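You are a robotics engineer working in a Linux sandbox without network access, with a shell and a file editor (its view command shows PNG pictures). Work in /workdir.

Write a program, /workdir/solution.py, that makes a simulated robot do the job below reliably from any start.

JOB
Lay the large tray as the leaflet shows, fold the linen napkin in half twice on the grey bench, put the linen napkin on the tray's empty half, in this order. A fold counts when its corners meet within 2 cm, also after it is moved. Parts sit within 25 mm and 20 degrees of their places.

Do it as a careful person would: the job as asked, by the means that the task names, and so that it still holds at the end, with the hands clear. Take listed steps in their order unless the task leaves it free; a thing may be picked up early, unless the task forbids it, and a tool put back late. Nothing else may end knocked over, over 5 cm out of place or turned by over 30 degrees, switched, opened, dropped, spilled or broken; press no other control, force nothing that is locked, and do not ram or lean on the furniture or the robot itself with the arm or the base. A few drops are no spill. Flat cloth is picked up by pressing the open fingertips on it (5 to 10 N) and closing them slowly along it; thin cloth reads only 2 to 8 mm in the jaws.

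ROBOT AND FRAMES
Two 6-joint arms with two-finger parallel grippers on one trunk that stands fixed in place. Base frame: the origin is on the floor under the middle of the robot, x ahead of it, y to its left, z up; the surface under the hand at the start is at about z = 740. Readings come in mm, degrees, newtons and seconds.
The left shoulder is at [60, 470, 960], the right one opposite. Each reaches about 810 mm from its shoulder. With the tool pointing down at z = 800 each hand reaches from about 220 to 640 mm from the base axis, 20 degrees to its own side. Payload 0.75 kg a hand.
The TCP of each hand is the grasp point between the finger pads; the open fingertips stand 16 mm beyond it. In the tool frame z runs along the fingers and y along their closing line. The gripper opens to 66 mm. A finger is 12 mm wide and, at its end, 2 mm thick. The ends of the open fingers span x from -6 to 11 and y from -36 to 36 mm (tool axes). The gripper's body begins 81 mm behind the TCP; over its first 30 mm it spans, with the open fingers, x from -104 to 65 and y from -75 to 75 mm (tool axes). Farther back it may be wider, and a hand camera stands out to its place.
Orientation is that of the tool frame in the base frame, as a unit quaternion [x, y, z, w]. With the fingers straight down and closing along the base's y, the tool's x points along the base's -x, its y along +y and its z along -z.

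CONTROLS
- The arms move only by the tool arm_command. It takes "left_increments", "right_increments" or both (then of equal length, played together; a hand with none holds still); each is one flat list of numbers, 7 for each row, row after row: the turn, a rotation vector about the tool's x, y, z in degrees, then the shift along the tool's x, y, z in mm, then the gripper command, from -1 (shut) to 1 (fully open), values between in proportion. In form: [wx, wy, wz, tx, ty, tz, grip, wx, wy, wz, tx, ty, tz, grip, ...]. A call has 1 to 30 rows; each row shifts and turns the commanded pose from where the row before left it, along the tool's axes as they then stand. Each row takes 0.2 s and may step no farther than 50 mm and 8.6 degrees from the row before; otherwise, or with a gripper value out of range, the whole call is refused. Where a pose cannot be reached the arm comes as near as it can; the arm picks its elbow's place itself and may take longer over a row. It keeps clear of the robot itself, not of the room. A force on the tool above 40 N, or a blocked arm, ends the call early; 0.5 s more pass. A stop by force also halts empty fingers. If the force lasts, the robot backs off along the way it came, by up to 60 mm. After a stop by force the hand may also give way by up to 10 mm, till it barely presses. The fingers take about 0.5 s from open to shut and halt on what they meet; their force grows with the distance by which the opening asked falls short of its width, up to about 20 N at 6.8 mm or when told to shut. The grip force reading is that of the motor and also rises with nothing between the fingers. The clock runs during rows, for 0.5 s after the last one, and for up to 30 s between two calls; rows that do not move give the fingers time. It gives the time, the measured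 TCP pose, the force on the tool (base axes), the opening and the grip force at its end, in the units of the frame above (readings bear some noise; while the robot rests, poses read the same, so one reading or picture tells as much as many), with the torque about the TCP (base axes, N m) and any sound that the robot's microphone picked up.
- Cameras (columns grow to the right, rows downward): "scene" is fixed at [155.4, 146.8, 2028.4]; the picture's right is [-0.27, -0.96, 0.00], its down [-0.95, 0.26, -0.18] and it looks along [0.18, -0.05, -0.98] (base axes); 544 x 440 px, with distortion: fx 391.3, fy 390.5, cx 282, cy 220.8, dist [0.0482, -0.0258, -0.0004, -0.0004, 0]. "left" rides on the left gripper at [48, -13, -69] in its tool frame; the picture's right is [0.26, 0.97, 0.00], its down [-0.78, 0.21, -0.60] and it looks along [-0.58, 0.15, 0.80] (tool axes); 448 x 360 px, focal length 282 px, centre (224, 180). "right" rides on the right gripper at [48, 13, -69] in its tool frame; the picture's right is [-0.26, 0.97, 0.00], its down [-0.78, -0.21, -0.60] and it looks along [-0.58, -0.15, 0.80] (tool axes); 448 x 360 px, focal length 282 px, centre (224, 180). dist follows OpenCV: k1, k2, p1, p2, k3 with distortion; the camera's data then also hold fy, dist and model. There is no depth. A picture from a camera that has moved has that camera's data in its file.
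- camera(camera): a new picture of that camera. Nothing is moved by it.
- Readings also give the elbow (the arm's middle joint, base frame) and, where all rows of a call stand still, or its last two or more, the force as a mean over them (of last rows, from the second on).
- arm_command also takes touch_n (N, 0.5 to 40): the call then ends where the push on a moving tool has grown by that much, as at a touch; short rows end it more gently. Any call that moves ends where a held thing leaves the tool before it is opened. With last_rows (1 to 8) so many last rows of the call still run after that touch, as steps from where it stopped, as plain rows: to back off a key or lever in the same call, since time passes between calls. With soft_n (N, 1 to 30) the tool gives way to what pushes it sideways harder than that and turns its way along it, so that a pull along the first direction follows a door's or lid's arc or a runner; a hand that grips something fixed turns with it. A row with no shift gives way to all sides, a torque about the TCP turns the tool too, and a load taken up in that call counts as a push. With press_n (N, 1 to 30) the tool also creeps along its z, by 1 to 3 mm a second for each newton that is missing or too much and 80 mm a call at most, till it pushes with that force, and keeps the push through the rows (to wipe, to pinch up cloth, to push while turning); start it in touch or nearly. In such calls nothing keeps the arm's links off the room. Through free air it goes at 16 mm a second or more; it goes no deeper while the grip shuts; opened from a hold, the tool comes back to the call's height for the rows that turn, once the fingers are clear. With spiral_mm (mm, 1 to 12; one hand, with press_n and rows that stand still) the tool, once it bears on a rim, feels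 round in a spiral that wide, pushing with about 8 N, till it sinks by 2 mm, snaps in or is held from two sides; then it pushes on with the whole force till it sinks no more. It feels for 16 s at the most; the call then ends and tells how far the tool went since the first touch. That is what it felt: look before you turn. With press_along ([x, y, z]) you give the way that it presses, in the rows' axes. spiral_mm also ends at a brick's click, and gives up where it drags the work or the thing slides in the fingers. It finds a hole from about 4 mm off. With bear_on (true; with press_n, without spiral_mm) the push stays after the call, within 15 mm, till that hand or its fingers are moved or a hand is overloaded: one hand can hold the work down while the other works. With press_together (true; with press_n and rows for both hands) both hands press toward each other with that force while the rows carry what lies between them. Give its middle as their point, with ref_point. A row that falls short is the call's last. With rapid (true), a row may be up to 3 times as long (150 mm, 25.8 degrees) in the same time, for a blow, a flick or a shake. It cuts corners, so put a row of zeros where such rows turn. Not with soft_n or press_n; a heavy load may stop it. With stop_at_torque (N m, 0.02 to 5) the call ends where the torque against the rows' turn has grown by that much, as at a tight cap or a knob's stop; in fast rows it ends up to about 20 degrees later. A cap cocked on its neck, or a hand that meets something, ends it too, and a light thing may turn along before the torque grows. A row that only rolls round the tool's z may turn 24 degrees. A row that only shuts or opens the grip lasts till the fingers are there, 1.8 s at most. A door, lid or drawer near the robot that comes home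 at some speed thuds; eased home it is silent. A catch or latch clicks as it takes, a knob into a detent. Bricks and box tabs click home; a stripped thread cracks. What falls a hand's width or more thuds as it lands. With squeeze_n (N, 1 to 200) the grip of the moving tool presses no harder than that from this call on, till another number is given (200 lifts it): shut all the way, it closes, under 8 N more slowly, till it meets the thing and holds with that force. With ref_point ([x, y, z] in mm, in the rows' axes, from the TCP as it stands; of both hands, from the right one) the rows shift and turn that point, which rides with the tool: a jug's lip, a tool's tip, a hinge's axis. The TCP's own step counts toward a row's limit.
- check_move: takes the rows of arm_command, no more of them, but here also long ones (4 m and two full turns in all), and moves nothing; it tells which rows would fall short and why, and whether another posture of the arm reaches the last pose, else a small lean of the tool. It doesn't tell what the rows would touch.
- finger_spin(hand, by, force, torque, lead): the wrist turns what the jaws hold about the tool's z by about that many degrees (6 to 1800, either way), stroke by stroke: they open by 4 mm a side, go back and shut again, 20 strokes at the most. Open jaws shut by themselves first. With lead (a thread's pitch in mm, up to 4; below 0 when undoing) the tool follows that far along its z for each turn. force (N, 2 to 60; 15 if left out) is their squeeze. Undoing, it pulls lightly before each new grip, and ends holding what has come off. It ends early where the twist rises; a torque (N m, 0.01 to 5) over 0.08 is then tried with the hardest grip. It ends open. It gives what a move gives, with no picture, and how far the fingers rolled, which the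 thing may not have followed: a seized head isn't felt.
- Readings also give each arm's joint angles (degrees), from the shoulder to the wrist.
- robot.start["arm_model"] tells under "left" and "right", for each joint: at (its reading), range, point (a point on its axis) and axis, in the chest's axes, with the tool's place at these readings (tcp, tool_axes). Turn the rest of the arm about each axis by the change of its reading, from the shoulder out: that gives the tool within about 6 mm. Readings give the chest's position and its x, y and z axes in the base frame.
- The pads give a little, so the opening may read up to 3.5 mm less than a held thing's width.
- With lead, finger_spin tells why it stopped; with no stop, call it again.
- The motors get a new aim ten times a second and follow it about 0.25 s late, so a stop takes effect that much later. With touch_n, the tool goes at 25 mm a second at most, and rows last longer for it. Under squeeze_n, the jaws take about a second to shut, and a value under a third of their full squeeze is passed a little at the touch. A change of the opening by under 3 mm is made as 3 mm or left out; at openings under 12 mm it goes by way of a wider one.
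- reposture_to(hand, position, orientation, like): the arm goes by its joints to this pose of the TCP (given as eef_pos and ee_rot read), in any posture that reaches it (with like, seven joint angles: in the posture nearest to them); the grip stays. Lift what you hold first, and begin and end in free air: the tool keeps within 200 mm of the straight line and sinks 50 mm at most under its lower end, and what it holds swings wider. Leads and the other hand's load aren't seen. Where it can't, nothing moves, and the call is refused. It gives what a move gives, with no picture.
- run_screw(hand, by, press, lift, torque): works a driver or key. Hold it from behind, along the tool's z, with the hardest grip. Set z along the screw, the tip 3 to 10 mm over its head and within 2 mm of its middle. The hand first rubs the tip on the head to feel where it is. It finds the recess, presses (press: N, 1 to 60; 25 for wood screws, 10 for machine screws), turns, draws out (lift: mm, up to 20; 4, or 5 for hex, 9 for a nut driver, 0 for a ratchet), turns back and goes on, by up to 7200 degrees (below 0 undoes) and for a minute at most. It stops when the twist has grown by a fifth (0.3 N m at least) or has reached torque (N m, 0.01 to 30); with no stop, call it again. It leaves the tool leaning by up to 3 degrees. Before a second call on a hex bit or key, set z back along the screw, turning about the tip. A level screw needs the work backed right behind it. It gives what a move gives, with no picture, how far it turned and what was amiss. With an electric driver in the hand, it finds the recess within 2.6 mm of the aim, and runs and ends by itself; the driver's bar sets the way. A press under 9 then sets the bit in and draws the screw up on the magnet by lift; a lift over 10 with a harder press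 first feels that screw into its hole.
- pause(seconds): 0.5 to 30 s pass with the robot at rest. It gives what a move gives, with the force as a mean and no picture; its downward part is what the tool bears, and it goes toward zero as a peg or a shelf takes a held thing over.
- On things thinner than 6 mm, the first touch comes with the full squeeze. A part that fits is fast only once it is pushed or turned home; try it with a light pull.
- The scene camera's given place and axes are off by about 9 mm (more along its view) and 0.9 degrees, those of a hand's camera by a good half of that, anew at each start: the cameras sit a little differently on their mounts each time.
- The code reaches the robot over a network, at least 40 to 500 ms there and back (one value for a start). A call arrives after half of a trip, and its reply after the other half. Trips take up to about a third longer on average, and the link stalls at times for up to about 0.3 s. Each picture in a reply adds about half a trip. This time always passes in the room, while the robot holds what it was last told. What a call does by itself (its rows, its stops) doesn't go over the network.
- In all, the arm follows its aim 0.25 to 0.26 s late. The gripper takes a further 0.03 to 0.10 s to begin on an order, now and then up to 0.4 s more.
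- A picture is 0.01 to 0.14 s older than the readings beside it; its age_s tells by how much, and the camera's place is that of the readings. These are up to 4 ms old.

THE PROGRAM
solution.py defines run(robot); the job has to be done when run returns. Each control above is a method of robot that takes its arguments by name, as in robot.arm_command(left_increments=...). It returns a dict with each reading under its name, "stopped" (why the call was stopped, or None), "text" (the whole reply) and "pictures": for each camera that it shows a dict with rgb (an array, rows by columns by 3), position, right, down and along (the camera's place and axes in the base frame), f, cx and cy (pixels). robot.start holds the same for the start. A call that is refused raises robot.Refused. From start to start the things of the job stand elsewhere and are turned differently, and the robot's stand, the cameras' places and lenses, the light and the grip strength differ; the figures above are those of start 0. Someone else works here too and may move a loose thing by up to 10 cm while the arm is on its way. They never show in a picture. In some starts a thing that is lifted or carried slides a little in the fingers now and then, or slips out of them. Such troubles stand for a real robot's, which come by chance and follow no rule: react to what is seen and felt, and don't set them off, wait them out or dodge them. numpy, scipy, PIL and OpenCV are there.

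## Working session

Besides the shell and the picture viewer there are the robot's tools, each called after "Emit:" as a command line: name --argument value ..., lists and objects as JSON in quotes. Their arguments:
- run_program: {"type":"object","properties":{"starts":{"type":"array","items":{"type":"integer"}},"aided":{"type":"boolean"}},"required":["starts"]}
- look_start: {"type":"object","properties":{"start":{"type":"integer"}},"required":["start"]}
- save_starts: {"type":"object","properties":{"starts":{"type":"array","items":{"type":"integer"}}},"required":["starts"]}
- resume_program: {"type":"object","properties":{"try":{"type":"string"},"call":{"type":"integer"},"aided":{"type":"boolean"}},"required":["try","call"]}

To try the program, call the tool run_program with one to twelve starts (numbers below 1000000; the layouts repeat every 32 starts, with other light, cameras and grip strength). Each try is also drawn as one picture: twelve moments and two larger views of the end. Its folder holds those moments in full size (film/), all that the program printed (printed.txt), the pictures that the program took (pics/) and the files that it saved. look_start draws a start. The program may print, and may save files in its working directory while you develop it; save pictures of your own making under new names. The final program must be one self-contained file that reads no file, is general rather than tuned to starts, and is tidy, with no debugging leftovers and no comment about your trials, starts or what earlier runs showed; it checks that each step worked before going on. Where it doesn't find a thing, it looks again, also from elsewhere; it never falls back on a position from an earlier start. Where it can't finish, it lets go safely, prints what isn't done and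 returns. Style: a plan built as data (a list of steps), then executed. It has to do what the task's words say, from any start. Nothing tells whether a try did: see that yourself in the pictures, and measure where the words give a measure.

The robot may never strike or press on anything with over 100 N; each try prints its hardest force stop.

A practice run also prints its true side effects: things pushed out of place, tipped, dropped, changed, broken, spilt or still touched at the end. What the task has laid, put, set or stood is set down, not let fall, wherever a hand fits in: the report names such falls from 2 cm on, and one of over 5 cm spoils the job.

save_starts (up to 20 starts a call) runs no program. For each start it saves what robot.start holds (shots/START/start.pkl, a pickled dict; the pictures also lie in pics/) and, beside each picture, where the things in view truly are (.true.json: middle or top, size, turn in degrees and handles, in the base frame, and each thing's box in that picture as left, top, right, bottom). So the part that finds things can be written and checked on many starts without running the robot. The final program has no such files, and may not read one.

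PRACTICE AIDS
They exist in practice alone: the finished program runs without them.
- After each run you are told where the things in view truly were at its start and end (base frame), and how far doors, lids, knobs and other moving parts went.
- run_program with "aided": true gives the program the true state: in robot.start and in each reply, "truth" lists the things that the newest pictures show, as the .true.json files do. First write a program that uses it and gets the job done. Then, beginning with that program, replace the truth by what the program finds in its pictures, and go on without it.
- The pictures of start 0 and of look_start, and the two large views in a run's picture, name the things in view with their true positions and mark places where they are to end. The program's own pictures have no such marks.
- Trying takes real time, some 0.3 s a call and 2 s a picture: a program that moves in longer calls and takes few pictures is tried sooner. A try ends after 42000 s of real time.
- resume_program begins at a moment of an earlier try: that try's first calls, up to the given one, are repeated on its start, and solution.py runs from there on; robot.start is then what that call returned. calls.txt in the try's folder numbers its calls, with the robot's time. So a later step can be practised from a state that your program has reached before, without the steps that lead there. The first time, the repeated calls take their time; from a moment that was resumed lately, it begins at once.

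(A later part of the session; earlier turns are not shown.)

```bash
cd /workdir && cat src/d_cloth.py src/e_dishes.py
```

```text
def tip_pose(point, axes):
    """The tool pose that puts the fingertips' lowest corners on cloth lying at the point."""
    corner = np.clip(axes[..., 2, :1] * -60, -6, 6)
    return point - axes[..., 0] * corner - axes[..., 2] * (TIP + 1.5), axes


def tip_of(pose):
    return pose[0] - tip_pose(np.zeros(3), pose[1])[0]


def leaning(direction, degrees):
    """The turn that moves a hand's body toward the direction."""
    return spin(np.cross(Z, direction), degrees)


def press(rig, poses, force):
    """Sets the fingertips down at the poses and presses them on, tilted just as the poses say."""
    for height, step in ((30, 20), (12, 8), (5, 5)):
        rig.follow({arm: [(p + Z * height, axes)] for arm, (p, axes) in poses.items()}, step=step)
    note("above", *[(tip_of(arm.pose) - tip_of(pose)) for arm, pose in poses.items()])
    for push in (1.0, force):
        for arm in poses:
            arm.push = push
        rig.follow({arm: [pose] for arm, pose in poses.items()}, step=3, touching=True)
    for _ in range(3):
        tilts = {arm: np.degrees(axes[2, 1] - arm.pose[1][2, 1]) for arm, (_, axes) in poses.items()}
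        note("tilts", np.array(list(tilts.values())).round(2).tolist())
        if max(map(abs, tilts.values())) < 0.25:
            break
        rows = {}
        for arm, tilt in tilts.items():
            position, axes = arm.aim
            turned = leaning(unit(at_height(axes[:, 1], 0)), -tilt - 0.1 * np.sign(tilt) if abs(tilt) > 0.15 else 0) @ axes
            rows[arm] = [(position + (axes - turned)[:, 2] * TIP, turned, arm.grip)] * 2
        rig.send(rows)


def pinch(rig, poses, opening, force):
    """Presses the open fingertips on the cloth and closes them slowly along it."""
    for arm in poses:
        arm.grip = opening / 33 - 1
    press(rig, poses, force)
    before = {arm: arm.pose for arm in poses}
    rig.jaws(poses, *np.arange(opening - 4, 12, -4), 0)
    for arm, pose in poses.items():
        arm.push = 0.0
        across = pose[1][:, 1] * np.sign(pose[1][:, 1] @ (pose[0] - arm.shoulder))
        note("REL pinch", arm.name[0], "level", *[round(np.degrees(p[1][:, 1] @ across * p[1][2, 1]), 1) for p in (before[arm], arm.pose)], "shift", *[round((tip_of(p) - tip_of(pose)) @ across, 1) for p in (before[arm], arm.pose)], "z", round(tip_of(before[arm])[2] - 740, 1), "F", round(arm.force[2]), "w", arm.width, rig.reply["stopped"])
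    return [arm for arm in poses if arm.width > 0.7]


class Fold:
    """A fold that both hands make: they pinch up its line near both ends, let the halves hang and lay them down."""

    def __init__(self, half, opening, glide, low, taut=1):
        self.half, self.opening, self.low, self.taut = half, opening, low, taut
        self.ridge = opening / 2
        self.drop = NAPKIN_SIDE / 2 - self.ridge - 5
        self.glide, self.run = glide, self.drop - 30 + glide
        pitches = np.arange(-8.0, 49, 4)
        self.pitches = pitches[hull(*tip_pose(np.zeros(3), tool(0, pitches)))[..., 0].max(-1) < half - 6]

    def pose(self, arm, middle, angle, pitch, lean=0.0):
        """A hand's pose at its end of the line, which runs from the right hand toward angle."""
        axes = spin(polar(angle), lean) @ tool(angle + 90 + 90 * arm.side, pitch)
        return tip_pose(middle + polar(angle) * self.half * arm.side, axes)

    def eases(self, arm, middles, angles, leans, blocks):
        """The ease of each line (first axis) with each pitch (second) and lean (third)."""
        pose = self.pose(arm, middles[:, None, None], angles[:, None, None], self.pitches[:, None], leans[:, None])
        return ease(arm, *pose, blocks, self.opening / 2)

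    def pinch_eases(self, arm, middles, angles, blocks):
        return self.eases(arm, middles, angles, np.zeros((len(angles), 1)), blocks)[..., 0]

    def plan(self, rig, middle, angle, lays, blocks, front, prospect):
        """Chooses among the lays (x, y, angle, way) and sets each hand's pitch and leans for it."""
        ends, angles, ways = at_height(lays[:, :3], BENCH_Z), lays[:, 2], lays[:, 3]
        aheads = polar(angles - 90 * ways)
        area = np.stack([ends + aheads * forward + polar(angles) * side * (self.half + 16)
                         for forward in np.linspace(15 - self.run, self.ridge + 10, 4) for side in np.linspace(-1, 1, 7)], 1)
        free = np.min([area[..., 0] - front + 8] + [block.beside(area) for block in blocks], axis=(0, 2)) > 8
        if not free.any():
            raise Trouble("there is no room to lay the napkin down")
        ends, angles, ways, aheads = ends[free], angles[free], ways[free], aheads[free]
        tops = ends - aheads * self.run + Z * (self.drop + 12)
        leans = np.arange(-30.0, 31, 10)
        signed = ways[:, None] * leans
        next_ease, score = prospect(ends - aheads * (NAPKIN_SIDE / 4 - self.ridge), angles, aheads)
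        worst, choices = np.minimum(next_ease, ENOUGH), {}
        for arm in rig.arms:
            high = self.eases(arm, tops, angles, signed, blocks) + 4
            low = np.minimum(*(self.eases(arm, ends + aheads * k + Z * 5, angles, signed, blocks) for k in (0, self.ridge + 10))) + 4
            first = self.pinch_eases(arm, middle[None], vec(angle), blocks)
            each = np.minimum(np.minimum(first, high.max(-1))[..., None], np.minimum(low, ENOUGH))
            liking = np.minimum(leans, 21) / 20 - np.abs(self.pitches[:, None] - 14) / 30
            pitch, lean = np.unravel_index((each + liking).reshape(len(ends), -1).argmax(1), liking.shape)
            index = np.arange(len(ends))
            start = (np.minimum(high[index, pitch], ENOUGH) + leans / 10).argmax(1)
            choices[arm] = np.c_[self.pitches[pitch], signed[index, start], signed[index, lean]]
            worst, score = np.minimum(worst, each[index, pitch, lean]), score + liking[pitch, lean] + leans[start] / 15
        best = np.argmax(worst + score)
        note("plan", ends[best], angles[best], ways[best], *[choices[arm][best] for arm in rig.arms], "ease", worst[best], next_ease[best])
        if worst[best] < 2:
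            raise Trouble("the hands cannot fold the napkin from where it lies")
        self.middle, self.angle = middle, angle
        self.top, self.end, self.end_angle, self.ahead = tops[best], ends[best], angles[best], aheads[best]
        self.hands = {arm: choices[arm][best] for arm in rig.arms}

    def go(self, rig, keys, **options):
        """Takes both hands through keys of (middle, angle, stage); stage runs from 0 at the pinch over 1 to 2 at the end."""
        return rig.follow({arm: [self.pose(arm, middle, angle, pitch, np.interp(stage, (0, 1, 2), (0, high, low)))
                                 for middle, angle, stage in keys] for arm, (pitch, high, low) in self.hands.items()}, **options)

    def take(self, rig, force):
        for arm in rig.arms:
            arm.grip = self.opening / 33 - 1
        poses = {arm: self.pose(arm, self.middle, self.angle, hand[0]) for arm, hand in self.hands.items()}
        aside = polar(self.angle) * max(0, 100 - self.half)
        rig.travel({arm: (p + Z * 80 + aside * arm.side, axes) for arm, (p, axes) in poses.items()})
        held = pinch(rig, poses, self.opening, force)
        tips = [tip_of(arm.pose) for arm in rig.arms]
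        self.middle, self.half = at_height(np.mean(tips, axis=0), BENCH_Z), gap(*tips) / 2 + self.taut
        self.angle += wrap(heading(tips[0] - tips[1]) - self.angle)
        return held

    def hang(self, rig):
        up = at_height(self.middle, self.top[2])
        self.go(rig, [(self.middle + Z * 25, self.angle, 0)], step=10); note("REL up", *[a.width for a in rig.arms])
        self.go(rig, [(up + (self.top - up) * t, self.angle + (self.end_angle - self.angle) * t, t) for t in np.linspace(0, 1, 7)],
                step=18, swing=5, rest=3)

    def lay(self, rig):
        ahead, angle = self.ahead, self.end_angle
        self.go(rig, [(self.top + ahead * self.glide - Z * 32, angle, 1.3), (self.top + ahead * (self.glide + 35) - Z * 66, angle, 1.6),
                      (self.end - ahead * 8 + Z * (self.low + 5), angle, 2), (self.end + Z * self.low, angle, 2)], step=14)
        snap(rig, "laid", "right"); cloth(rig, "laid")
        rig.jaws(rig.arms, 14)
        self.go(rig, [(self.end + ahead * (self.ridge + 10) + Z * z, angle, 2) for z in (self.low, 80)], step=10)


def carry_path(arm, grip, out, goal, blocks):
    """Poses that draw cloth by its leading edge from the grip, setting off toward out, to the goal, arriving toward -y."""
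    t = np.linspace(0, 1, 13)[:, None]
    marks = grip, grip + out * 50, goal + Y * gap(grip, goal) * 0.7, goal
    points = sum(mark * share for mark, share in zip(marks, ((1 - t) ** 3, 3 * t * (1 - t) ** 2, 3 * t * t * (1 - t), t ** 3)))
    points[:, 2] = np.interp(t[:, 0], (0, 0.15, 0.8, 1), (BENCH_Z, BENCH_Z + 35, goal[2] + 40, goal[2] + 6))
    turning = -90 + wrap(heading(out) + 90) * np.clip(1 - t / 0.6, 0, 1)
    sides, first, last = (v.ravel() for v in np.meshgrid(vec(-90, 90), *[np.arange(-32.0, 41, 8)] * 2))
    pitches = first + (last - first) * t
    leans = np.interp(t, (0, 0.15, 0.8, 1), (5, 15, 15, 10))
    poses = tip_pose(points[:, None], leaning(polar(turning), leans) @ tool(turning + sides, pitches))
    smooth = np.abs(np.diff(arm.joints(*poses), axis=0)).max((0, 2)) < 90
    eases = np.where(smooth, ease(arm, *poses, blocks, 30).min(0), -99)
    best = np.argmax(np.minimum(eases, ENOUGH) - np.abs(pitches - 8).mean(0) / 30)
    note("plan carry", sides[best], first[best], last[best], eases[best])
    return list(zip(poses[0][:, best], poses[1][:, best])), eases[best]


def in_frame(poses, centre, yaw):
    """Takes poses from the own frame of a thing at this place into the base frame."""
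    frame = spin(Z, yaw)
    return centre + (frame @ poses[0][..., None])[..., 0], frame @ poses[1]


def stages(*poses):
    """Joins the hover, near, hold and lifted poses of some holds, which are given by their fingertips."""
    tips, axes = (np.stack(np.broadcast_arrays(*part), 1) for part in zip(*poses))
    return tips - axes[..., 2] * TIP, axes


class Thing:
    """Something on the bench: the middle of its foot and its heading, once it has been seen."""

    centre, yaw, rounding = None, 0.0, 0.0

    def find(self, view, centre, reach, z):
        """Score, foot and heading of what looks most like the thing within reach of the centre."""
        return fit(view, self.edges(), grid(centre, reach, self.step, z), np.array(self.yaws, float), self.step)

    def blocks(self):
        return [Block(self.centre, self.yaw, self.size, self.centre[2] + self.height, self.rounding)]


class Leaflet(Thing):
    name, size, height, step, yaws = "leaflet", (195, 420), 265, 8, range(-24, 25, 2)

    def edges(self):
        corners = rectangle(193, 420) + vec(1, 0, 0, 1)[:, None] * Z * self.height
        return [(*sides(corners, 10, unit(vec(-self.height, 0, 193))), "light", 1)]

    def blocks(self):
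        ahead = polar(self.yaw)
        return [Block(self.centre + ahead * 24 * k, self.yaw, (195 - 48 * k, 420), BENCH_Z + 67 * (k + 1)) for k in range(4)]


class Tray(Thing):
    name, size, height, rounding, floor, step, yaws = "tray", (266, 381), 16, 70, 8, 14, range(-90, 90, 5)

    def edges(self):
        quarter = vec((132, 35, 15), (128, 110, 15), (120, 137, 15), (95, 158, 15), (80, 178, 15), (55, 188, 15))
        half = np.r_[quarter, quarter[::-1] * vec(-1, 1, 1)]
        return [(*sides(np.r_[half, half * vec(-1, -1, 1)], 2), "wood", 1)]

    def blocks(self):
        return [Block(self.centre, self.yaw, self.size, self.centre[2] + self.height, self.rounding, hollow=True)]

    def spot(self, right, back):
        """A point on the tray's floor, given from its middle."""
        return self.centre + spin(Z, self.yaw) @ vec(back, -right, self.floor)


class Saucer(Thing):
    name, size, height, rounding, well = "saucer", (153, 153), 21, 76, 7
    opening, parting, squeeze, widths, symmetry, step, yaws = 30, 30, 200, (1, 16), 30, 10, [0]

    def edges(self):
        return [(*circle(74, 20), "green", 1)]

    def holds(self, laid=False):
        """One finger slides in under the rim; once lifted, the hand swings down so that the saucer hangs level."""
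        around, roll, pitch = combos(range(0, 360, 15), (-90, 90), (50, 42))
        out, axes = polar(around), tool(around + 180, pitch, roll)
        tips = out * 64 + Z * 4.2 + tool(around + 180, pitch + 90)[..., 2] * self.opening / 2
        return stages((tips + out * 50 + Z * 55, axes), (tips + out * 17 + Z, axes), (tips, axes),
                      (tips + Z * 42, tool(around + 180, 64, roll))), (pitch - 50) / 4


class Cup(Thing):
    name, size, height, rounding = "cup", (104, 104), 63, 52
    opening, parting, squeeze, widths, symmetry, step, yaws = 36, 24, 200, (1, 12), 360, 6, [0]

    def edges(self):
        return [(*circle(52, 61), "light", 1), (*circle(52, 61), "green", -1)]

    def handle(self, view, centre):
        """How clearly the handle stands out from the cup, and its heading."""
        yaws, bow = np.arange(0, 360.0, 2), np.radians(np.arange(-90, 91, 15))
        ring = np.c_[68 + 13 * np.cos(bow), 0 * bow, 37 + 14 * np.sin(bow)]
        points = [centre + ring @ np.swapaxes(spin(Z, yaws + aside), 1, 2) for aside in (0, -16, 16)]
        scores = sum(contrast(view, "green", points[0], beside).mean(1) for beside in points[1:]) / 2
        scores = ndimage.gaussian_filter1d(scores, 1.5, mode="wrap")
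        return scores.max(), wrap(yaws[scores.argmax()])

    def blocks(self):
        return [*super().blocks(), Block(self.centre + polar(self.yaw) * 65, self.yaw, (40, 14), self.centre[2] + 56, 7)]

    def holds(self, laid=False):
        """The wall is pinched just under the rim, away from the handle."""
        around, roll, skew = combos(range(45, 316, 15), (-90, 90), (-36, -18, 0, 18, 36))
        axes = tool(around + 180, 13, roll) @ spin(Y, skew)
        fingers = axes[..., 2]
        tips = polar(around) * 47.5 + Z * 55 + fingers * TIP
        return stages((tips - fingers * 75, axes), (tips - fingers * 32, axes), (tips, axes), (tips + Z * 33, axes)), -np.abs(skew) / 18


class Holder(Thing):
    name, size, height = "sugar holder", (40, 64), 24


class Sachet(Thing):
    """Its heading runs through its face while it stands in the holder, and along its length once it lies."""

    name, size, standing = "sugar sachet", (72, 50), True
    opening, parting, squeeze, widths, symmetry, step, yaws = 66, 58, 5, (42, 54), 180, 5, range(-90, 90, 10)

    def edges(self):
        if not self.standing:
            return [(*sides(rectangle(72, 50, 3), 8), "maroon", 1)]
        points, outs = sides(vec((0, -25, 24), (0, 25, 24), (0, 25, 77), (0, -25, 77)), 8, X)
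        return [(points[12:28], outs[12:28], "maroon", 2), (*sides(rectangle(40, 64, 8), 5), "green", 1)]

    def blocks(self):
        if self.standing:
            return [Block(self.centre, self.yaw, (6, 50), self.centre[2] + 77)]
        return [Block(self.centre, self.yaw, self.size, self.centre[2] + 5, hollow=True)]

    def holds(self, laid=False):
        """It is held by its side edges near one end, so that it can swing flat between the fingertips."""
        end, roll, pitch, skew, lean = combos((0, 180), (0, 180), range(5, 56, 10), (0, -10, 10, -20, 20), (25, 35))
        if self.standing and not laid:
            axes = spin(X, skew) @ tool(end, pitch, roll)
            tips, lift = Z * (63 - np.abs(skew[:, None]) * 0.4) + axes[..., 2] * 6, 28
        else:
            axes = tool(end, -lean, roll)
            tips, lift = polar(end) * 19 + Z * 4.5, 45
        fingers = axes[..., 2]
        liking = -np.abs(pitch + lean - 70) / 20 - np.abs(skew) / 5
        return stages((tips - fingers * 75, axes), (tips - fingers * 30, axes), (tips, axes), (tips + Z * lift, axes)), liking


def hold_eases(arm, thing, holds, centre, yaws, blocks):
    """The ease of each hold (second axis) on a thing at this centre with each heading (first axis)."""
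    return ease(arm, *in_frame(holds, centre, yaws[:, None, None]), blocks, thing.parting).min(-1)


class Transfer:
    """One hand's way of taking a thing to a place."""

    def __init__(self, arm, thing, goal, yaws, blocks):
        self.arm, self.thing, self.goal, self.start = arm, thing, goal, (thing.centre, thing.yaw)
        (taken, liking), (laid, _) = thing.holds(), thing.holds(laid=True)
        taking, putting = hold_eases(arm, thing, taken, thing.centre, vec(thing.yaw), blocks), hold_eases(arm, thing, laid, goal, yaws, blocks)
        ends, turns = np.minimum(taking, putting), wrap(yaws - thing.yaw)
        merit = (np.minimum(taking, ENOUGH) + np.minimum(putting, ENOUGH)) / 2 + liking - np.abs(turns)[:, None] / 120
        pick, detour, bulge = combos(np.argsort(-merit - np.minimum(ends, 5), axis=None)[:24], (0, 1), (0, -70, 70, -140, 140))
        yaw, hold = np.unravel_index(pick.astype(int), merit.shape)
        turns = turns[yaw] - 360 * detour * np.sign(turns[yaw])
        t = np.linspace(0, 1, 13)[:, None, None]
        across = np.cross(Z, polar(heading(goal - thing.centre)))
        centres = thing.centre + (goal - thing.centre) * t + across * bulge[:, None] * 4 * t * (1 - t)
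        lifted, lowered = [[part[hold, 3] for part in poses] for poses in (taken, laid)]
        swing = turn_of(np.swapaxes(lifted[1], 1, 2) @ lowered[1])
        way = in_frame((lifted[0] + (lowered[0] - lifted[0]) * t, lifted[1] @ np.array([turn(swing * share) for share in t])),
                       centres, thing.yaw + turns * t[..., 0])
        room = [(block.beside(centres[1:-1]).min(0) - thing.size[1] / 2 + 4) / 2 for block in blocks if block.top > goal[2] + 25]
        smooth = np.abs(np.diff(arm.joints(*way), axis=0)).max((0, 2)) < 45
        eases = np.where(smooth, np.min([ends[yaw, hold], ease(arm, *way, blocks, thing.parting).min(0), *room], axis=0), -99)
        best = np.argmax(np.minimum(eases, 6) + merit[yaw, hold] - detour - np.abs(bulge) / 100)
        self.ease, self.yaw = eases[best], yaws[yaw[best]]
        self.taking = list(zip(*in_frame([part[hold[best]] for part in taken], *self.start)))
        self.way = list(zip(*[part[:, best] for part in way]))
        self.putting = list(zip(*in_frame([part[hold[best]] for part in laid], goal, self.yaw)))

    def run(self, rig):
        """Goes on from the hover pose; whatever happens, it ends with an empty hand above the bench."""
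        arm, thing = self.arm, self.thing
        (hover, near, hold, lifted), (clear, away, laid, lowered) = self.taking, self.putting
        stopped = rig.follow({arm: [hover, near]}, step=20) or rig.follow({arm: [hold]}, step=7)
        if not stopped:
            rig.jaws([arm], 0, rest=4, squeeze_n=thing.squeeze)
        snap(rig, "shut", arm.name); show(rig, "shut", arm)
        if stopped or not thing.widths[0] < arm.width < thing.widths[1]:
            return self.let_go(rig, near, hover)
        stopped = rig.follow({arm: [lifted]}, step=9, swing=3, rest=0)
        stopped = stopped or rig.follow({arm: self.way[1:]}, step=22, swing=5)
        snap(rig, "over", arm.name); show(rig, "over", arm)
        if not stopped:
            rig.follow({arm: [laid]}, step=7, swing=2.5, rest=2)
            snap(rig, "down", arm.name); show(rig, "down", arm)
            thing.centre, thing.yaw, thing.standing = self.goal, self.yaw, False
            return self.let_go(rig, away, clear)
        position, axes = arm.pose
        return self.let_go(rig, (position - axes[:, 2] * 25, axes), (position - axes[:, 2] * 50 + Z * 30, axes))

    def let_go(self, rig, *poses):
        rig.jaws([self.arm], self.thing.parting, squeeze_n=200)
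        rig.follow({self.arm: poses[:1]}, step=8, rest=0)
        rig.follow({self.arm: poses[1:]}, step=20, rest=0)


def plan_transfer(table, thing, goal, yaw):
    """The transfer that takes a thing to its goal or, where no hand reaches both, to a spot where the other takes over."""
    rig, blocks = table.rig, table.blocks(thing)
    yaws = yaw + np.arange(0, 360, thing.symmetry)
    giver, taker = (min(rig.arms, key=lambda arm: gap(arm.shoulder, point)) for point in (thing.centre, goal))
    best = Transfer(taker, thing, goal, yaws, blocks)
    rating = best.ease + 4 * (giver is taker)
    holds, turns = thing.holds(laid=True)[0], thing.yaw + np.arange(0, 360, 30)
    at_goal = hold_eases(taker, thing, holds, goal, yaws, blocks).max(0)
    for spot in table.free_spots(thing):
        if rating > 5:
            break
        onward = np.minimum(hold_eases(taker, thing, holds, spot, turns, blocks), np.minimum(at_goal + 4, ENOUGH)).max(1)
        if onward.max() > rating:
            first = Transfer(giver, thing, spot, turns[onward > onward.max() - 1], blocks)
            if min(first.ease, onward.max()) > rating:
                best, rating = first, min(first.ease, onward.max())
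    if best.ease < 0.5:
        raise Trouble(f"no hand can take the {thing.name} from where it is")
    return best


def bring(table, thing, place):
    """Sets a thing at the (centre, yaw) that place() gives, and corrects it till it is seen to sit there."""
    rig = table.rig
    for attempt in range(9):
        table.locate(thing)
        goal, yaw = place()
        off, askew = gap(thing.centre, goal), abs(wrap(thing.yaw - yaw, thing.symmetry)) * (thing.symmetry > 90)
        note("bring", thing.name, thing.centre, thing.yaw, "goal", goal, "off", off, askew)
        if off < 11 and askew < 12:
            return
        for _ in range(3):
            transfer = plan_transfer(table, thing, goal, yaw)
            note("plan", thing.name, transfer.arm.name, transfer.goal, transfer.yaw, "ease", transfer.ease, "tool", transfer.taking[2][1][:, 2].round(2).tolist(), transfer.putting[2][1][:, 2].round(2).tolist())
            table.send(transfer.arm, transfer.taking[0], thing.opening)
            TAG[0] = "hover " + thing.name
            if not table.see(thing, rig.look(transfer.arm), 120):
                break
            if gap(thing.centre, transfer.start[0]) < 4:
                transfer.run(rig)
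                break
    raise Trouble(f"the {thing.name} does not sit at its place")
```

```bash
cd /workdir && cat src/f_table.py src/y_dev.py mk.sh exp28.py
```

```text
class Table:
    """What is known about the bench and the things on it, and the ways of looking at them."""

    def __init__(self, rig):
        self.rig = rig
        self.things = Tray(), Leaflet(), Saucer(), Cup(), Sachet(), Holder()
        self.tray, self.leaflet, self.saucer, self.cup, self.sachet, self.holder = self.things
        self.napkin, self.front = None, 250.0

    def blocks(self, but=None):
        return [block for thing in self.things if thing is not but and thing.centre is not None for block in thing.blocks()]

    def free_spots(self, thing):
        """Spots between the arms that have room for the thing, the handiest first."""
        spots = grid((430, 0), (140, 240), 20.0, BENCH_Z).reshape(-1, 3)
        radius = thing.size[0] / 2 + 25 * (thing is self.cup)
        room = np.min([spots[:, 0] - self.front, *[block.beside(spots) for block in self.blocks(thing)]], axis=0) - radius
        reach = np.max([gap(spots, arm.shoulder) for arm in self.rig.arms], axis=0)
        merit = np.minimum(room, 60) - np.abs(reach - 600) / 3
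        chosen = [spot for spot in [self.tray.spot(-85, 0)] if gap(spot, self.rig.left.shoulder) < 700]
        for index in np.argsort(-merit):
            if room[index] > 8 and all(gap(spots[index], spot) > 70 for spot in chosen):
                chosen.append(spots[index])
        return chosen[:8]

    def park(self, *arms):
        away = {arm: park_pose(arm) for arm in arms if np.linalg.norm(arm.pose[0] - park_pose(arm)[0]) > 30}
        if away:
            self.rig.travel(away, self.blocks(), rest=0)

    def send(self, arm, pose, opening=66):
        """Takes one hand to a pose in free air, with the other one out of its way."""
        self.park(self.rig.other(arm))
        arm.grip = opening / 33 - 1
        if self.rig.travel({arm: pose}, self.blocks(), rest=3):
            raise Trouble(f"the {arm.name} hand met something on its way")

    def look_at(self, point, swing=0, distance=260):
        """A view of the point from the hand that is to work there."""
        arm = self.rig.right if gap(point, self.rig.right.shoulder) < 700 else self.rig.left
        self.send(arm, viewpoint(arm, point, self.blocks(), distance, swing))
        return self.rig.look(arm)

    def locate(self, thing):
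        TAG[0] = "locate " + thing.name
        if not self.see(thing, self.look_at(thing.centre + Z * 25), 130):
            raise Trouble(f"the {thing.name} is not to be seen")


import pickle, traceback
np.set_printoptions(precision=1, suppress=True, linewidth=220)
LOG = []; NOTES = []; TAG = ['']
def note(*a):
    NOTES.append(' '.join(str(round(x, 2)) if isinstance(x, float) else str(x) for x in a))
def thing(truth, name):
    return next((t for t in truth or [] if t['name'] == name), None)
def _picture(self, name):
    r = self.robot.camera(camera=name); pic = r['pictures'][name]; self.truth = r.get('truth')
    LOG.append(dict(tag=TAG[0], cam=name, pic=pic, truth=self.truth, scene_error=self.scene_error.copy(), arms={a.name: copy.deepcopy(a.__dict__) for a in self.arms}))
    note('pic', len(LOG) - 1, name, TAG[0])
    return View(pic)
Rig.picture = _picture
def snap(rig, tag, *cams):
    TAG[0] = tag
    for c in cams: rig.picture(c)
    TAG[0] = ''
def show(rig, tag, *arms):
    for a in arms:
        note(f"{tag} {a.name[0]} t={rig.reply['time_s']} pos {a.pose[0]} lag {a.aim[0] - a.reading[0]} {turn_of(a.aim[1] @ a.reading[1].T)} F {a.force} w {a.width} g {rig.reply[a.name + '_finger_force']} stop {rig.reply['stopped']}")
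def dev(main):
    def run(robot):
        try: main(robot)
        except Exception: NOTES.append(traceback.format_exc()); print('CRASH', traceback.format_exc()[-300:])
        pickle.dump(LOG, open('log.pkl', 'wb')); pickle.dump(CALLS, open('calls.pkl', 'wb')); open('notes.txt', 'w').write('\n'.join(NOTES) + '\n')
    return run
def key(robot): return str(np.round(robot.start['pictures']['scene']['position'][:2]).astype(int).tolist())
CAL = __CAL__
def setup(robot, fresh=False):
    rig = Rig(robot); k = key(robot)
    if 'x' in CAL.get(k, {}) and not fresh:
        x = np.array(CAL[k]['x']); rig.left.errors, rig.right.errors, rig.scene_error = x[:12], x[12:24], x[24:30]
        rig.truth = robot.start.get('truth'); rig.start_no = CAL[k]['start']
    else:
        t = thing(robot.start['truth'], 'linen napkin'); calibrate(rig, *((t['centre'][:2], 40) if t else ())); rig.start_no = CAL.get(k, {}).get('start', -1)
        note('CAL', k, [round(float(v), 3) for v in np.r_[rig.left.errors, rig.right.errors, rig.scene_error]])
    return rig
def cloth(rig, tag=''):
    t = thing(rig.truth, 'linen napkin')
    if t:
        c = np.array(t['own_corners']); note('  napkin', tag, c.astype(int).tolist(), t['top_z'], t['lies_open'], np.array(t['corners'])[:, :2].astype(int).tolist()); return c
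STATE = __STATE__
def resumed(robot):
    import base64
    s = pickle.loads(base64.b64decode(STATE)); rig = Rig.__new__(Rig); rig.robot = robot
    for n in ('left', 'right'):
        a = Arm.__new__(Arm); a.__dict__.update(s['arms'][n]); setattr(rig, n, a); a.settle()
    rig.arms = rig.left, rig.right; rig.scene_error = s['scene_error']; rig.truth = s['truth']; rig.start_no = -1
    return rig
CALLS = []
_send = Rig.send
def _logged(self, rows, **options):
    before = {a.name: a.aim for a in self.arms}; out = _send(self, rows, **options)
    CALLS.append(dict(tag=TAG[0], options=options, reply={k: v for k, v in self.reply.items() if k not in ('pictures', 'text', 'truth')}, arms={a.name: copy.deepcopy(a.__dict__) for a in self.arms}, moved=[a.name for a in rows]))
    return out
Rig.send = _logged
#!/bin/bash
# mk.sh [exp.py] [run tag]  -> solution.py (with the rig's state at the last picture of that tag, for resume_program)
cd /workdir; python3 cache.py; cat src/[a-x]_*.py src/y_dev.py lib2.py ${1:-exp.py} > solution.py; python3 - "$2" "$3" <<'PY'
import ast,json,sys,pickle,base64
run,tag=sys.argv[1:]; state=None
if run:
    L=pickle.load(open(f'runs/{run}/log.pkl','rb')); k=int(tag) if tag.isdigit() else [i for i,l in enumerate(L) if l['tag']==tag][-1]
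    calls=[l.split()[0] for l in open(f'runs/{run}/calls.txt') if l.strip().endswith('camera')]
    print('resume at call',calls[k-len(L)]); state=base64.b64encode(pickle.dumps({n:v for n,v in L[k].items() if n!='pic'})).decode()
s=open('solution.py').read().replace('__CAL__',repr(json.load(open('cal.json')))).replace('__STATE__',repr(state)); ast.parse(s); open('solution.py','w').write(s)
PY
NAMES = {'tray': 'large wooden tray', 'saucer': 'green saucer', 'cup': 'green cup'}
def true_see(self, th, view=None, reach=0, truth=None):
    if __name__ == 'sol' and th.centre is not None: return True
    t = thing(truth or self.rig.truth, NAMES.get(th.name, th.name))
    h = thing(truth or self.rig.truth, "tray's empty half")
    if not t and h and th.name == 'tray': t = dict(centre=A(h['top']) - Y * 83, yaw=-90, foot_top_z=[740])
    if not t: note('unseen', th.name); return th.centre is not None
    c, yaw = A(t['centre']), t['yaw']; z = t['foot_top_z'][0]
    if th.name == 'cup': c = c - polar(yaw) * CUP_OFF
    elif th.name == 'sugar sachet':
        th.standing = t['tilt'] > 45 and t['tilt'] < 135; yaw += 90; z = 740 if th.standing else z
    elif th.name != 'saucer': yaw += 90
    th.centre, th.yaw = at_height(c, z), wrap(yaw); return True
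CUP_OFF = 16.5
Table.see = true_see
_snap = snap
def snap(rig, tag, *cams):
    _snap(rig, tag, *cams)
    if CURRENT:
        t = thing(rig.truth, CURRENT[0]); note('REL', tag, t and [t[k] for k in ('centre', 'yaw', 'tilt', 'foot_top_z')])
CURRENT = []
@dev
def run(robot):
    rig = setup(robot); table = Table(rig)
    table.park(*rig.arms); snap(rig, 'start', 'scene')
    for th in table.things:
        true_see(table, th) or true_see(table, th, truth=robot.start['truth'])
    if table.tray.centre is None: table.tray.centre = A([440, -365, 740.])
    table.front = table.tray.centre[0] - 190
    table.locate(table.tray); tray = table.tray
    for th, place in ((table.saucer, lambda: (tray.spot(88, 33), 0)), (table.cup, lambda: (table.saucer.centre + Z * 4, tray.yaw + 180)), (table.sachet, lambda: (tray.spot(84, -81), tray.yaw + 90))):
        CURRENT[:] = [NAMES.get(th.name, th.name)]
        try: bring(table, th, place)
        except Trouble as e: note('TROUBLE', e)
        note('RESULT', th.name, rig.reply['time_s'])
    TAG[0] = 'final'; table.look_at(tray.centre, 0, 350); table.park(*rig.arms); snap(rig, 'final', 'scene')
```

```bash
cd /workdir && cat src_028/b_see.py && cat exp27.py && cat lib2.py
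```

```text
def grid(centre, reach, cell, z):
    xs, ys = (np.arange(-r, r + cell / 2, cell) + c for c, r in zip(centre[:2], np.broadcast_to(reach, 2)))
    return np.stack([*np.meshgrid(xs, ys, indexing="ij"), np.full((len(xs), len(ys)), z)], -1)


def bench_grey(view):
    """The colour that the bare bench has in this view."""
    seen = sample(view.rgb, view.project(grid((560, 0), (300, 500), 8.0, BENCH_Z))).reshape(-1, 3)
    seen = seen[np.isfinite(seen[:, 0])]
    seen = seen[(seen.max(1) < 1.45 * seen.min(1)) & (seen.min(1) > 55)]
    return np.percentile(seen, 35, axis=0)


def square(centre, yaw, side=NAPKIN_SIDE):
    return centre + polar(yaw + vec(45, 135, 225, 315)) * side / np.sqrt(2)


def match(evidence, points, outline, yaws, ring=20.0):
    """Place and turn at which the evidence best fills an outline and leaves a ring around it empty."""
    cell = points[1, 0, 0] - points[0, 0, 0]
    half = int((np.linalg.norm(outline[:, :2], axis=1).max() + ring) / cell) + 2
    best = -np.inf, None, None
    for yaw in yaws:
        inside = np.zeros((2 * half + 1,) * 2, np.uint8)
        cv2.fillPoly(inside, [np.int32(((outline @ turn(Z * yaw).T)[:, 1::-1] / cell + half) * 16)], 1, shift=4)
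        around = (ndimage.distance_transform_edt(1 - inside) * cell <= ring) & (inside == 0)
        kernel = (inside / inside.sum() - around / around.sum()) / 2
        score = cv2.filter2D(evidence.astype(np.float32), -1, kernel.astype(np.float32), borderType=cv2.BORDER_CONSTANT)
        index = np.unravel_index(score.argmax(), score.shape)
        if score[index] > best[0]:
            best = score[index], points[index], yaw
    return best


def along(corners, count):
    """Points on the sides of a polygon, and the directions that lead out of it there."""
    ends = np.roll(corners, -1, axis=0)
    t = np.linspace(0.04, 0.96, count)[:, None, None]
    points = (corners * (1 - t) + ends * t).transpose(1, 0, 2).reshape(-1, 3)
    return points, np.repeat(unit(ends - corners), count, axis=0)


def find_edges(view, image, points, tangents, reach, least):
    """Looks across a counter-clockwise outline for where the image falls off most steeply toward the outside."""
    pixels = view.project(points)
    ahead = unit(view.project(points + tangents) - pixels + 1e-9)
    normals = np.stack([-ahead[:, 1], ahead[:, 0]], 1)
    offsets = np.arange(-reach - 1, reach + 1.01, 0.25)
    profile = sample(image, pixels[:, None] + offsets[:, None] * normals[:, None])
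    fall = np.nan_to_num(profile[:, :-8] - profile[:, 8:])
    peak = fall.argmax(1)
    good = (fall.max(1) > least) & (peak > 0) & (peak < fall.shape[1] - 1)
    return pixels + offsets[4:-4][peak, None] * normals, normals, good


def whiteness(view, stripe=11):
    """Brightness relative to the bench; NaN where the dark robot hides the view."""
    level = cv2.GaussianBlur((view.rgb / bench_grey(view)).mean(2), (0, 0), 0.7)
    level = cv2.morphologyEx(level, cv2.MORPH_CLOSE, cv2.getStructuringElement(cv2.MORPH_ELLIPSE, (stripe, stripe)))
    level[ndimage.binary_dilation(level < 0.55, iterations=2)] = np.nan
    return level


def napkin_edges(view, centre=(480, 0), reach=(330, 560)):
    """Finds the napkin lying open. Returns its middle, its turn and its edges in the picture, or None."""
    level = whiteness(view)
    points = grid(centre, np.add(reach, 220), 5.0, BENCH_Z)
    evidence = np.nan_to_num(np.clip((sample(level, view.project(points)) - 1.22) / 0.12, -1, 1))
    score, middle, yaw = match(evidence, points, square(np.zeros(3), 0), range(-45, 45, 3))
    if score < 0.4:
        return None
    outline, tangents = along(square(middle, yaw), 30)
    change = np.zeros(6)
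    pixel = view.lens[0, 0] / np.linalg.norm(view.origin - middle)
    for reach in (max(4, 22 * pixel), max(3, 8 * pixel), 2):
        edges, normals, good = find_edges(view.shifted(change), np.minimum(level, 1.5), outline, tangents, reach, 0.1)

        def misfit(x):
            return np.r_[((view.shifted(x).project(outline) - edges) * normals).sum(1)[good], x[:3] / 30, x[3:] / 4]
        change = least_squares(misfit, change, loss="soft_l1", f_scale=0.4).x
    good &= np.abs(((view.shifted(change).project(outline) - edges) * normals).sum(1)) < 1
    if np.sort(good.reshape(4, -1).sum(1))[1] < 6 or good.sum() < 45:
        return None
    return dict(middle=middle, yaw=yaw, edges=edges, normals=normals, good=good, score=score)
def lays(xs, ys, kinds): return A([(x, y, *k) for x in xs for y in ys for k in kinds], float)
def report(rig, tag, c, f, ahead):
    u = np.cross(Z, ahead); note('REL', tag, I((c - f) @ ahead), I((c - f) @ u), I(c[:, 2] - 740))
@dev
def run(robot):
    rig = setup(robot); n = rig.start_no; l, r = rig.arms
    v = [0, 1, 32, 33, 64, 65, 96, 97, 128, 129, 11, 43].index(n)
    w1, force, w2 = [40, 36, 40, 44][(v + v // 4) % 4], 11, [46, 52, 60][v // 4]; glide, taut, low = [85, 115][(v // 2) % 2], [1, 4][(v + v // 2 + v // 4) % 2], [9, 13][v % 2]
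    note('variant', w1, w2, glide, taut, low)
    rig.travel({a: (vec(400, a.side * 250, 960), tool(-a.side * 60)) for a in rig.arms})
    tray, front, blocks = scene_blocks(rig); c = at_height(cloth(rig), 740); goal = tray + Y * 83
    f1, f2 = Fold(124, w1, 60, 7), Fold(50, w2, glide, low)
    def second(middles, angles, aheads):
        e = [f2.pinch_eases(a, middles, angles + 90, blocks).max(1) for a in rig.arms]; return np.minimum(*e), np.zeros(len(angles))
    f1.plan(rig, c.mean(0), 90 + wrap(heading(c[0] - c[1]) - 90, 90), lays(range(360, 461, 15), range(20, 240, 20), [(a, -1) for a in (5, 15, 25, 35)]), blocks, front, second)
    d = polar(f1.angle - 90); held = f1.take(rig, force); snap(rig, 'shut1', 'left', 'right'); c = cloth(rig)
    note('REL asym1', *[round((c[i] + c[j] - 2 * tip_of(a.pose)) @ d) for a, i, j in ((l, 0, 3), (r, 1, 2))])
    if len(held) < 2: raise Trouble('missed')
    f1.hang(rig); snap(rig, 'hang1', 'right'); note('REL widths', l.width, r.width)
    f1.lay(rig); mid = f1.end - f1.ahead * 48; u = polar(f1.end_angle); q = A([mid + u * a * 140 + f1.ahead * b * 70 for a, b in ((1, -1), (-1, -1), (-1, 1), (1, 1))]); pretend(rig, q[[0, 1, 1, 0]], q)
    c = view(rig, 'end1', mid); o = outline(rig)
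    u = unit(at_height(c[0] + c[3] - c[1] - c[2], 0)); across = np.cross(Z, u); m = at_height(c.mean(0), 740)
    crease, free = np.sort((o - m) @ across)[2:].mean(), np.sort((c - m) @ across)[2:].mean()
    note('RESULT1', I(gap(c[[0, 1]], c[[3, 2]])), 'width', round(crease), 'length', I(gap(c[[0, 3]], c[[1, 2]])), thing(rig.truth, 'linen napkin')['lies_open'])
    f2 = Fold(48, w2, glide, low, taut)
    def third(middles, angles, aheads):
        e = [r.slack(*tip_pose((middles + aheads * k + Z * z)[:, None], leaning(aheads, lean)[:, None] @ tool(heading(aheads)[:, None] + 90 * np.sign(aheads[:, :1]), vec(10, 20, 30, 40)))) for k, z, lean in ((35, 0, 5), (60, 35, 15))]
        e = np.min(e, 0).max(1) + 2
        return e, -np.abs(wrap(heading(aheads) + 90)) / 40
    f2.plan(rig, m + across * (free + 13 + 48), heading(across), lays(range(380, 481, 15), range(-40, 120, 20), [(75, 1), (90, 1)]), blocks, front, third)
    held = f2.take(rig, force); snap(rig, 'shut2', 'left', 'right'); c = cloth(rig); note('REL asym2', *[round((c[i] + c[j] - 2 * tip_of(r.pose)) @ u) for i, j in ((0, 1), (3, 2))])
    if len(held) < 2: raise Trouble('missed')
    f2.hang(rig); snap(rig, 'hang2', 'right'); note('REL widths', l.width, r.width)
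    f2.lay(rig); mid = f2.end - f2.ahead * 44; q = square(mid, f2.end_angle, 140); pretend(rig, q[[2] * 4], q)
    c = view(rig, 'end2', mid); o = at_height(outline(rig), 740)
    note('RESULT2', spread(c), thing(rig.truth, 'linen napkin')['lies_open'])
    d = f2.ahead; m = o.mean(0); edge = m + d * np.sort((o - m) @ d)[2:].mean(); s, w = 34, 44
    path, e = carry_path(r, edge - d * (s - w / 2), d, goal - Y * 36, blocks[1:])
    if e < 2: raise Trouble('carry')
    r.grip = w / 33 - 1; rig.travel({l: (vec(400, 330, 960), tool(-60)), r: (path[0][0] + Z * 70, path[0][1])})
    pinch(rig, {r: (path[0][0] + Z * 2, path[0][1])}, w, 5); snap(rig, 'shut3', 'right')
    rig.follow({r: path[1:]}, step=16); snap(rig, 'laid3', 'right'); note('REL carried', spread(cloth(rig)), r.width)
    rig.jaws([r], 16); p, m = path[-1]; rig.follow({r: [(p - Y * 22 + Z * 4, m), (p - Y * 22 + Z * 80, m)]}, step=10)
    r.grip = 1; rig.travel({r: viewpoint(r, goal, 280, 0, 5)}, rest=2); snap(rig, 'end3', 'right'); c = cloth(rig); t = thing(rig.truth, 'linen napkin')
    note('RESULT3', spread(c), I(A(t['centre']) - goal), t['lies_open'])
A = np.array
def outline(rig): return np.array(thing(rig.truth, 'linen napkin')['corners'])
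def view(rig, tag, c):
    rig.left.grip = rig.right.grip = 1
    rig.travel({a: viewpoint(a, at_height(c, 740) + Y * a.side * 30, 280, heading(c - a.shoulder), 5) for a in rig.arms}, rest=2); snap(rig, tag, 'left', 'right')
    return cloth(rig, tag)
def spread(c): return round(np.linalg.norm(c[:, None] - c, axis=2).max())
def scene_blocks(rig):
    snap(rig, 'start', 'scene'); T = rig.truth
    tray = A(thing(T, 'large wooden tray')['centre']); front = tray[0] - 190
    return tray, front, [Block(tray, 0, (266, 381), 756, 70), Block(A(thing(T, 'green saucer')['centre']), 0, (153, 153), 761, 76), Block(A(thing(T, 'green cup')['centre']), 0, (130, 130), 803, 65)]
def I(v): return np.round(v).astype(int)
def pretend(rig, own, out=None):
    if __name__ == 'sol': t = thing(rig.truth, 'linen napkin'); t['own_corners'] = A(own, float).tolist(); t['corners'] = A(own if out is None else out, float).tolist()
```

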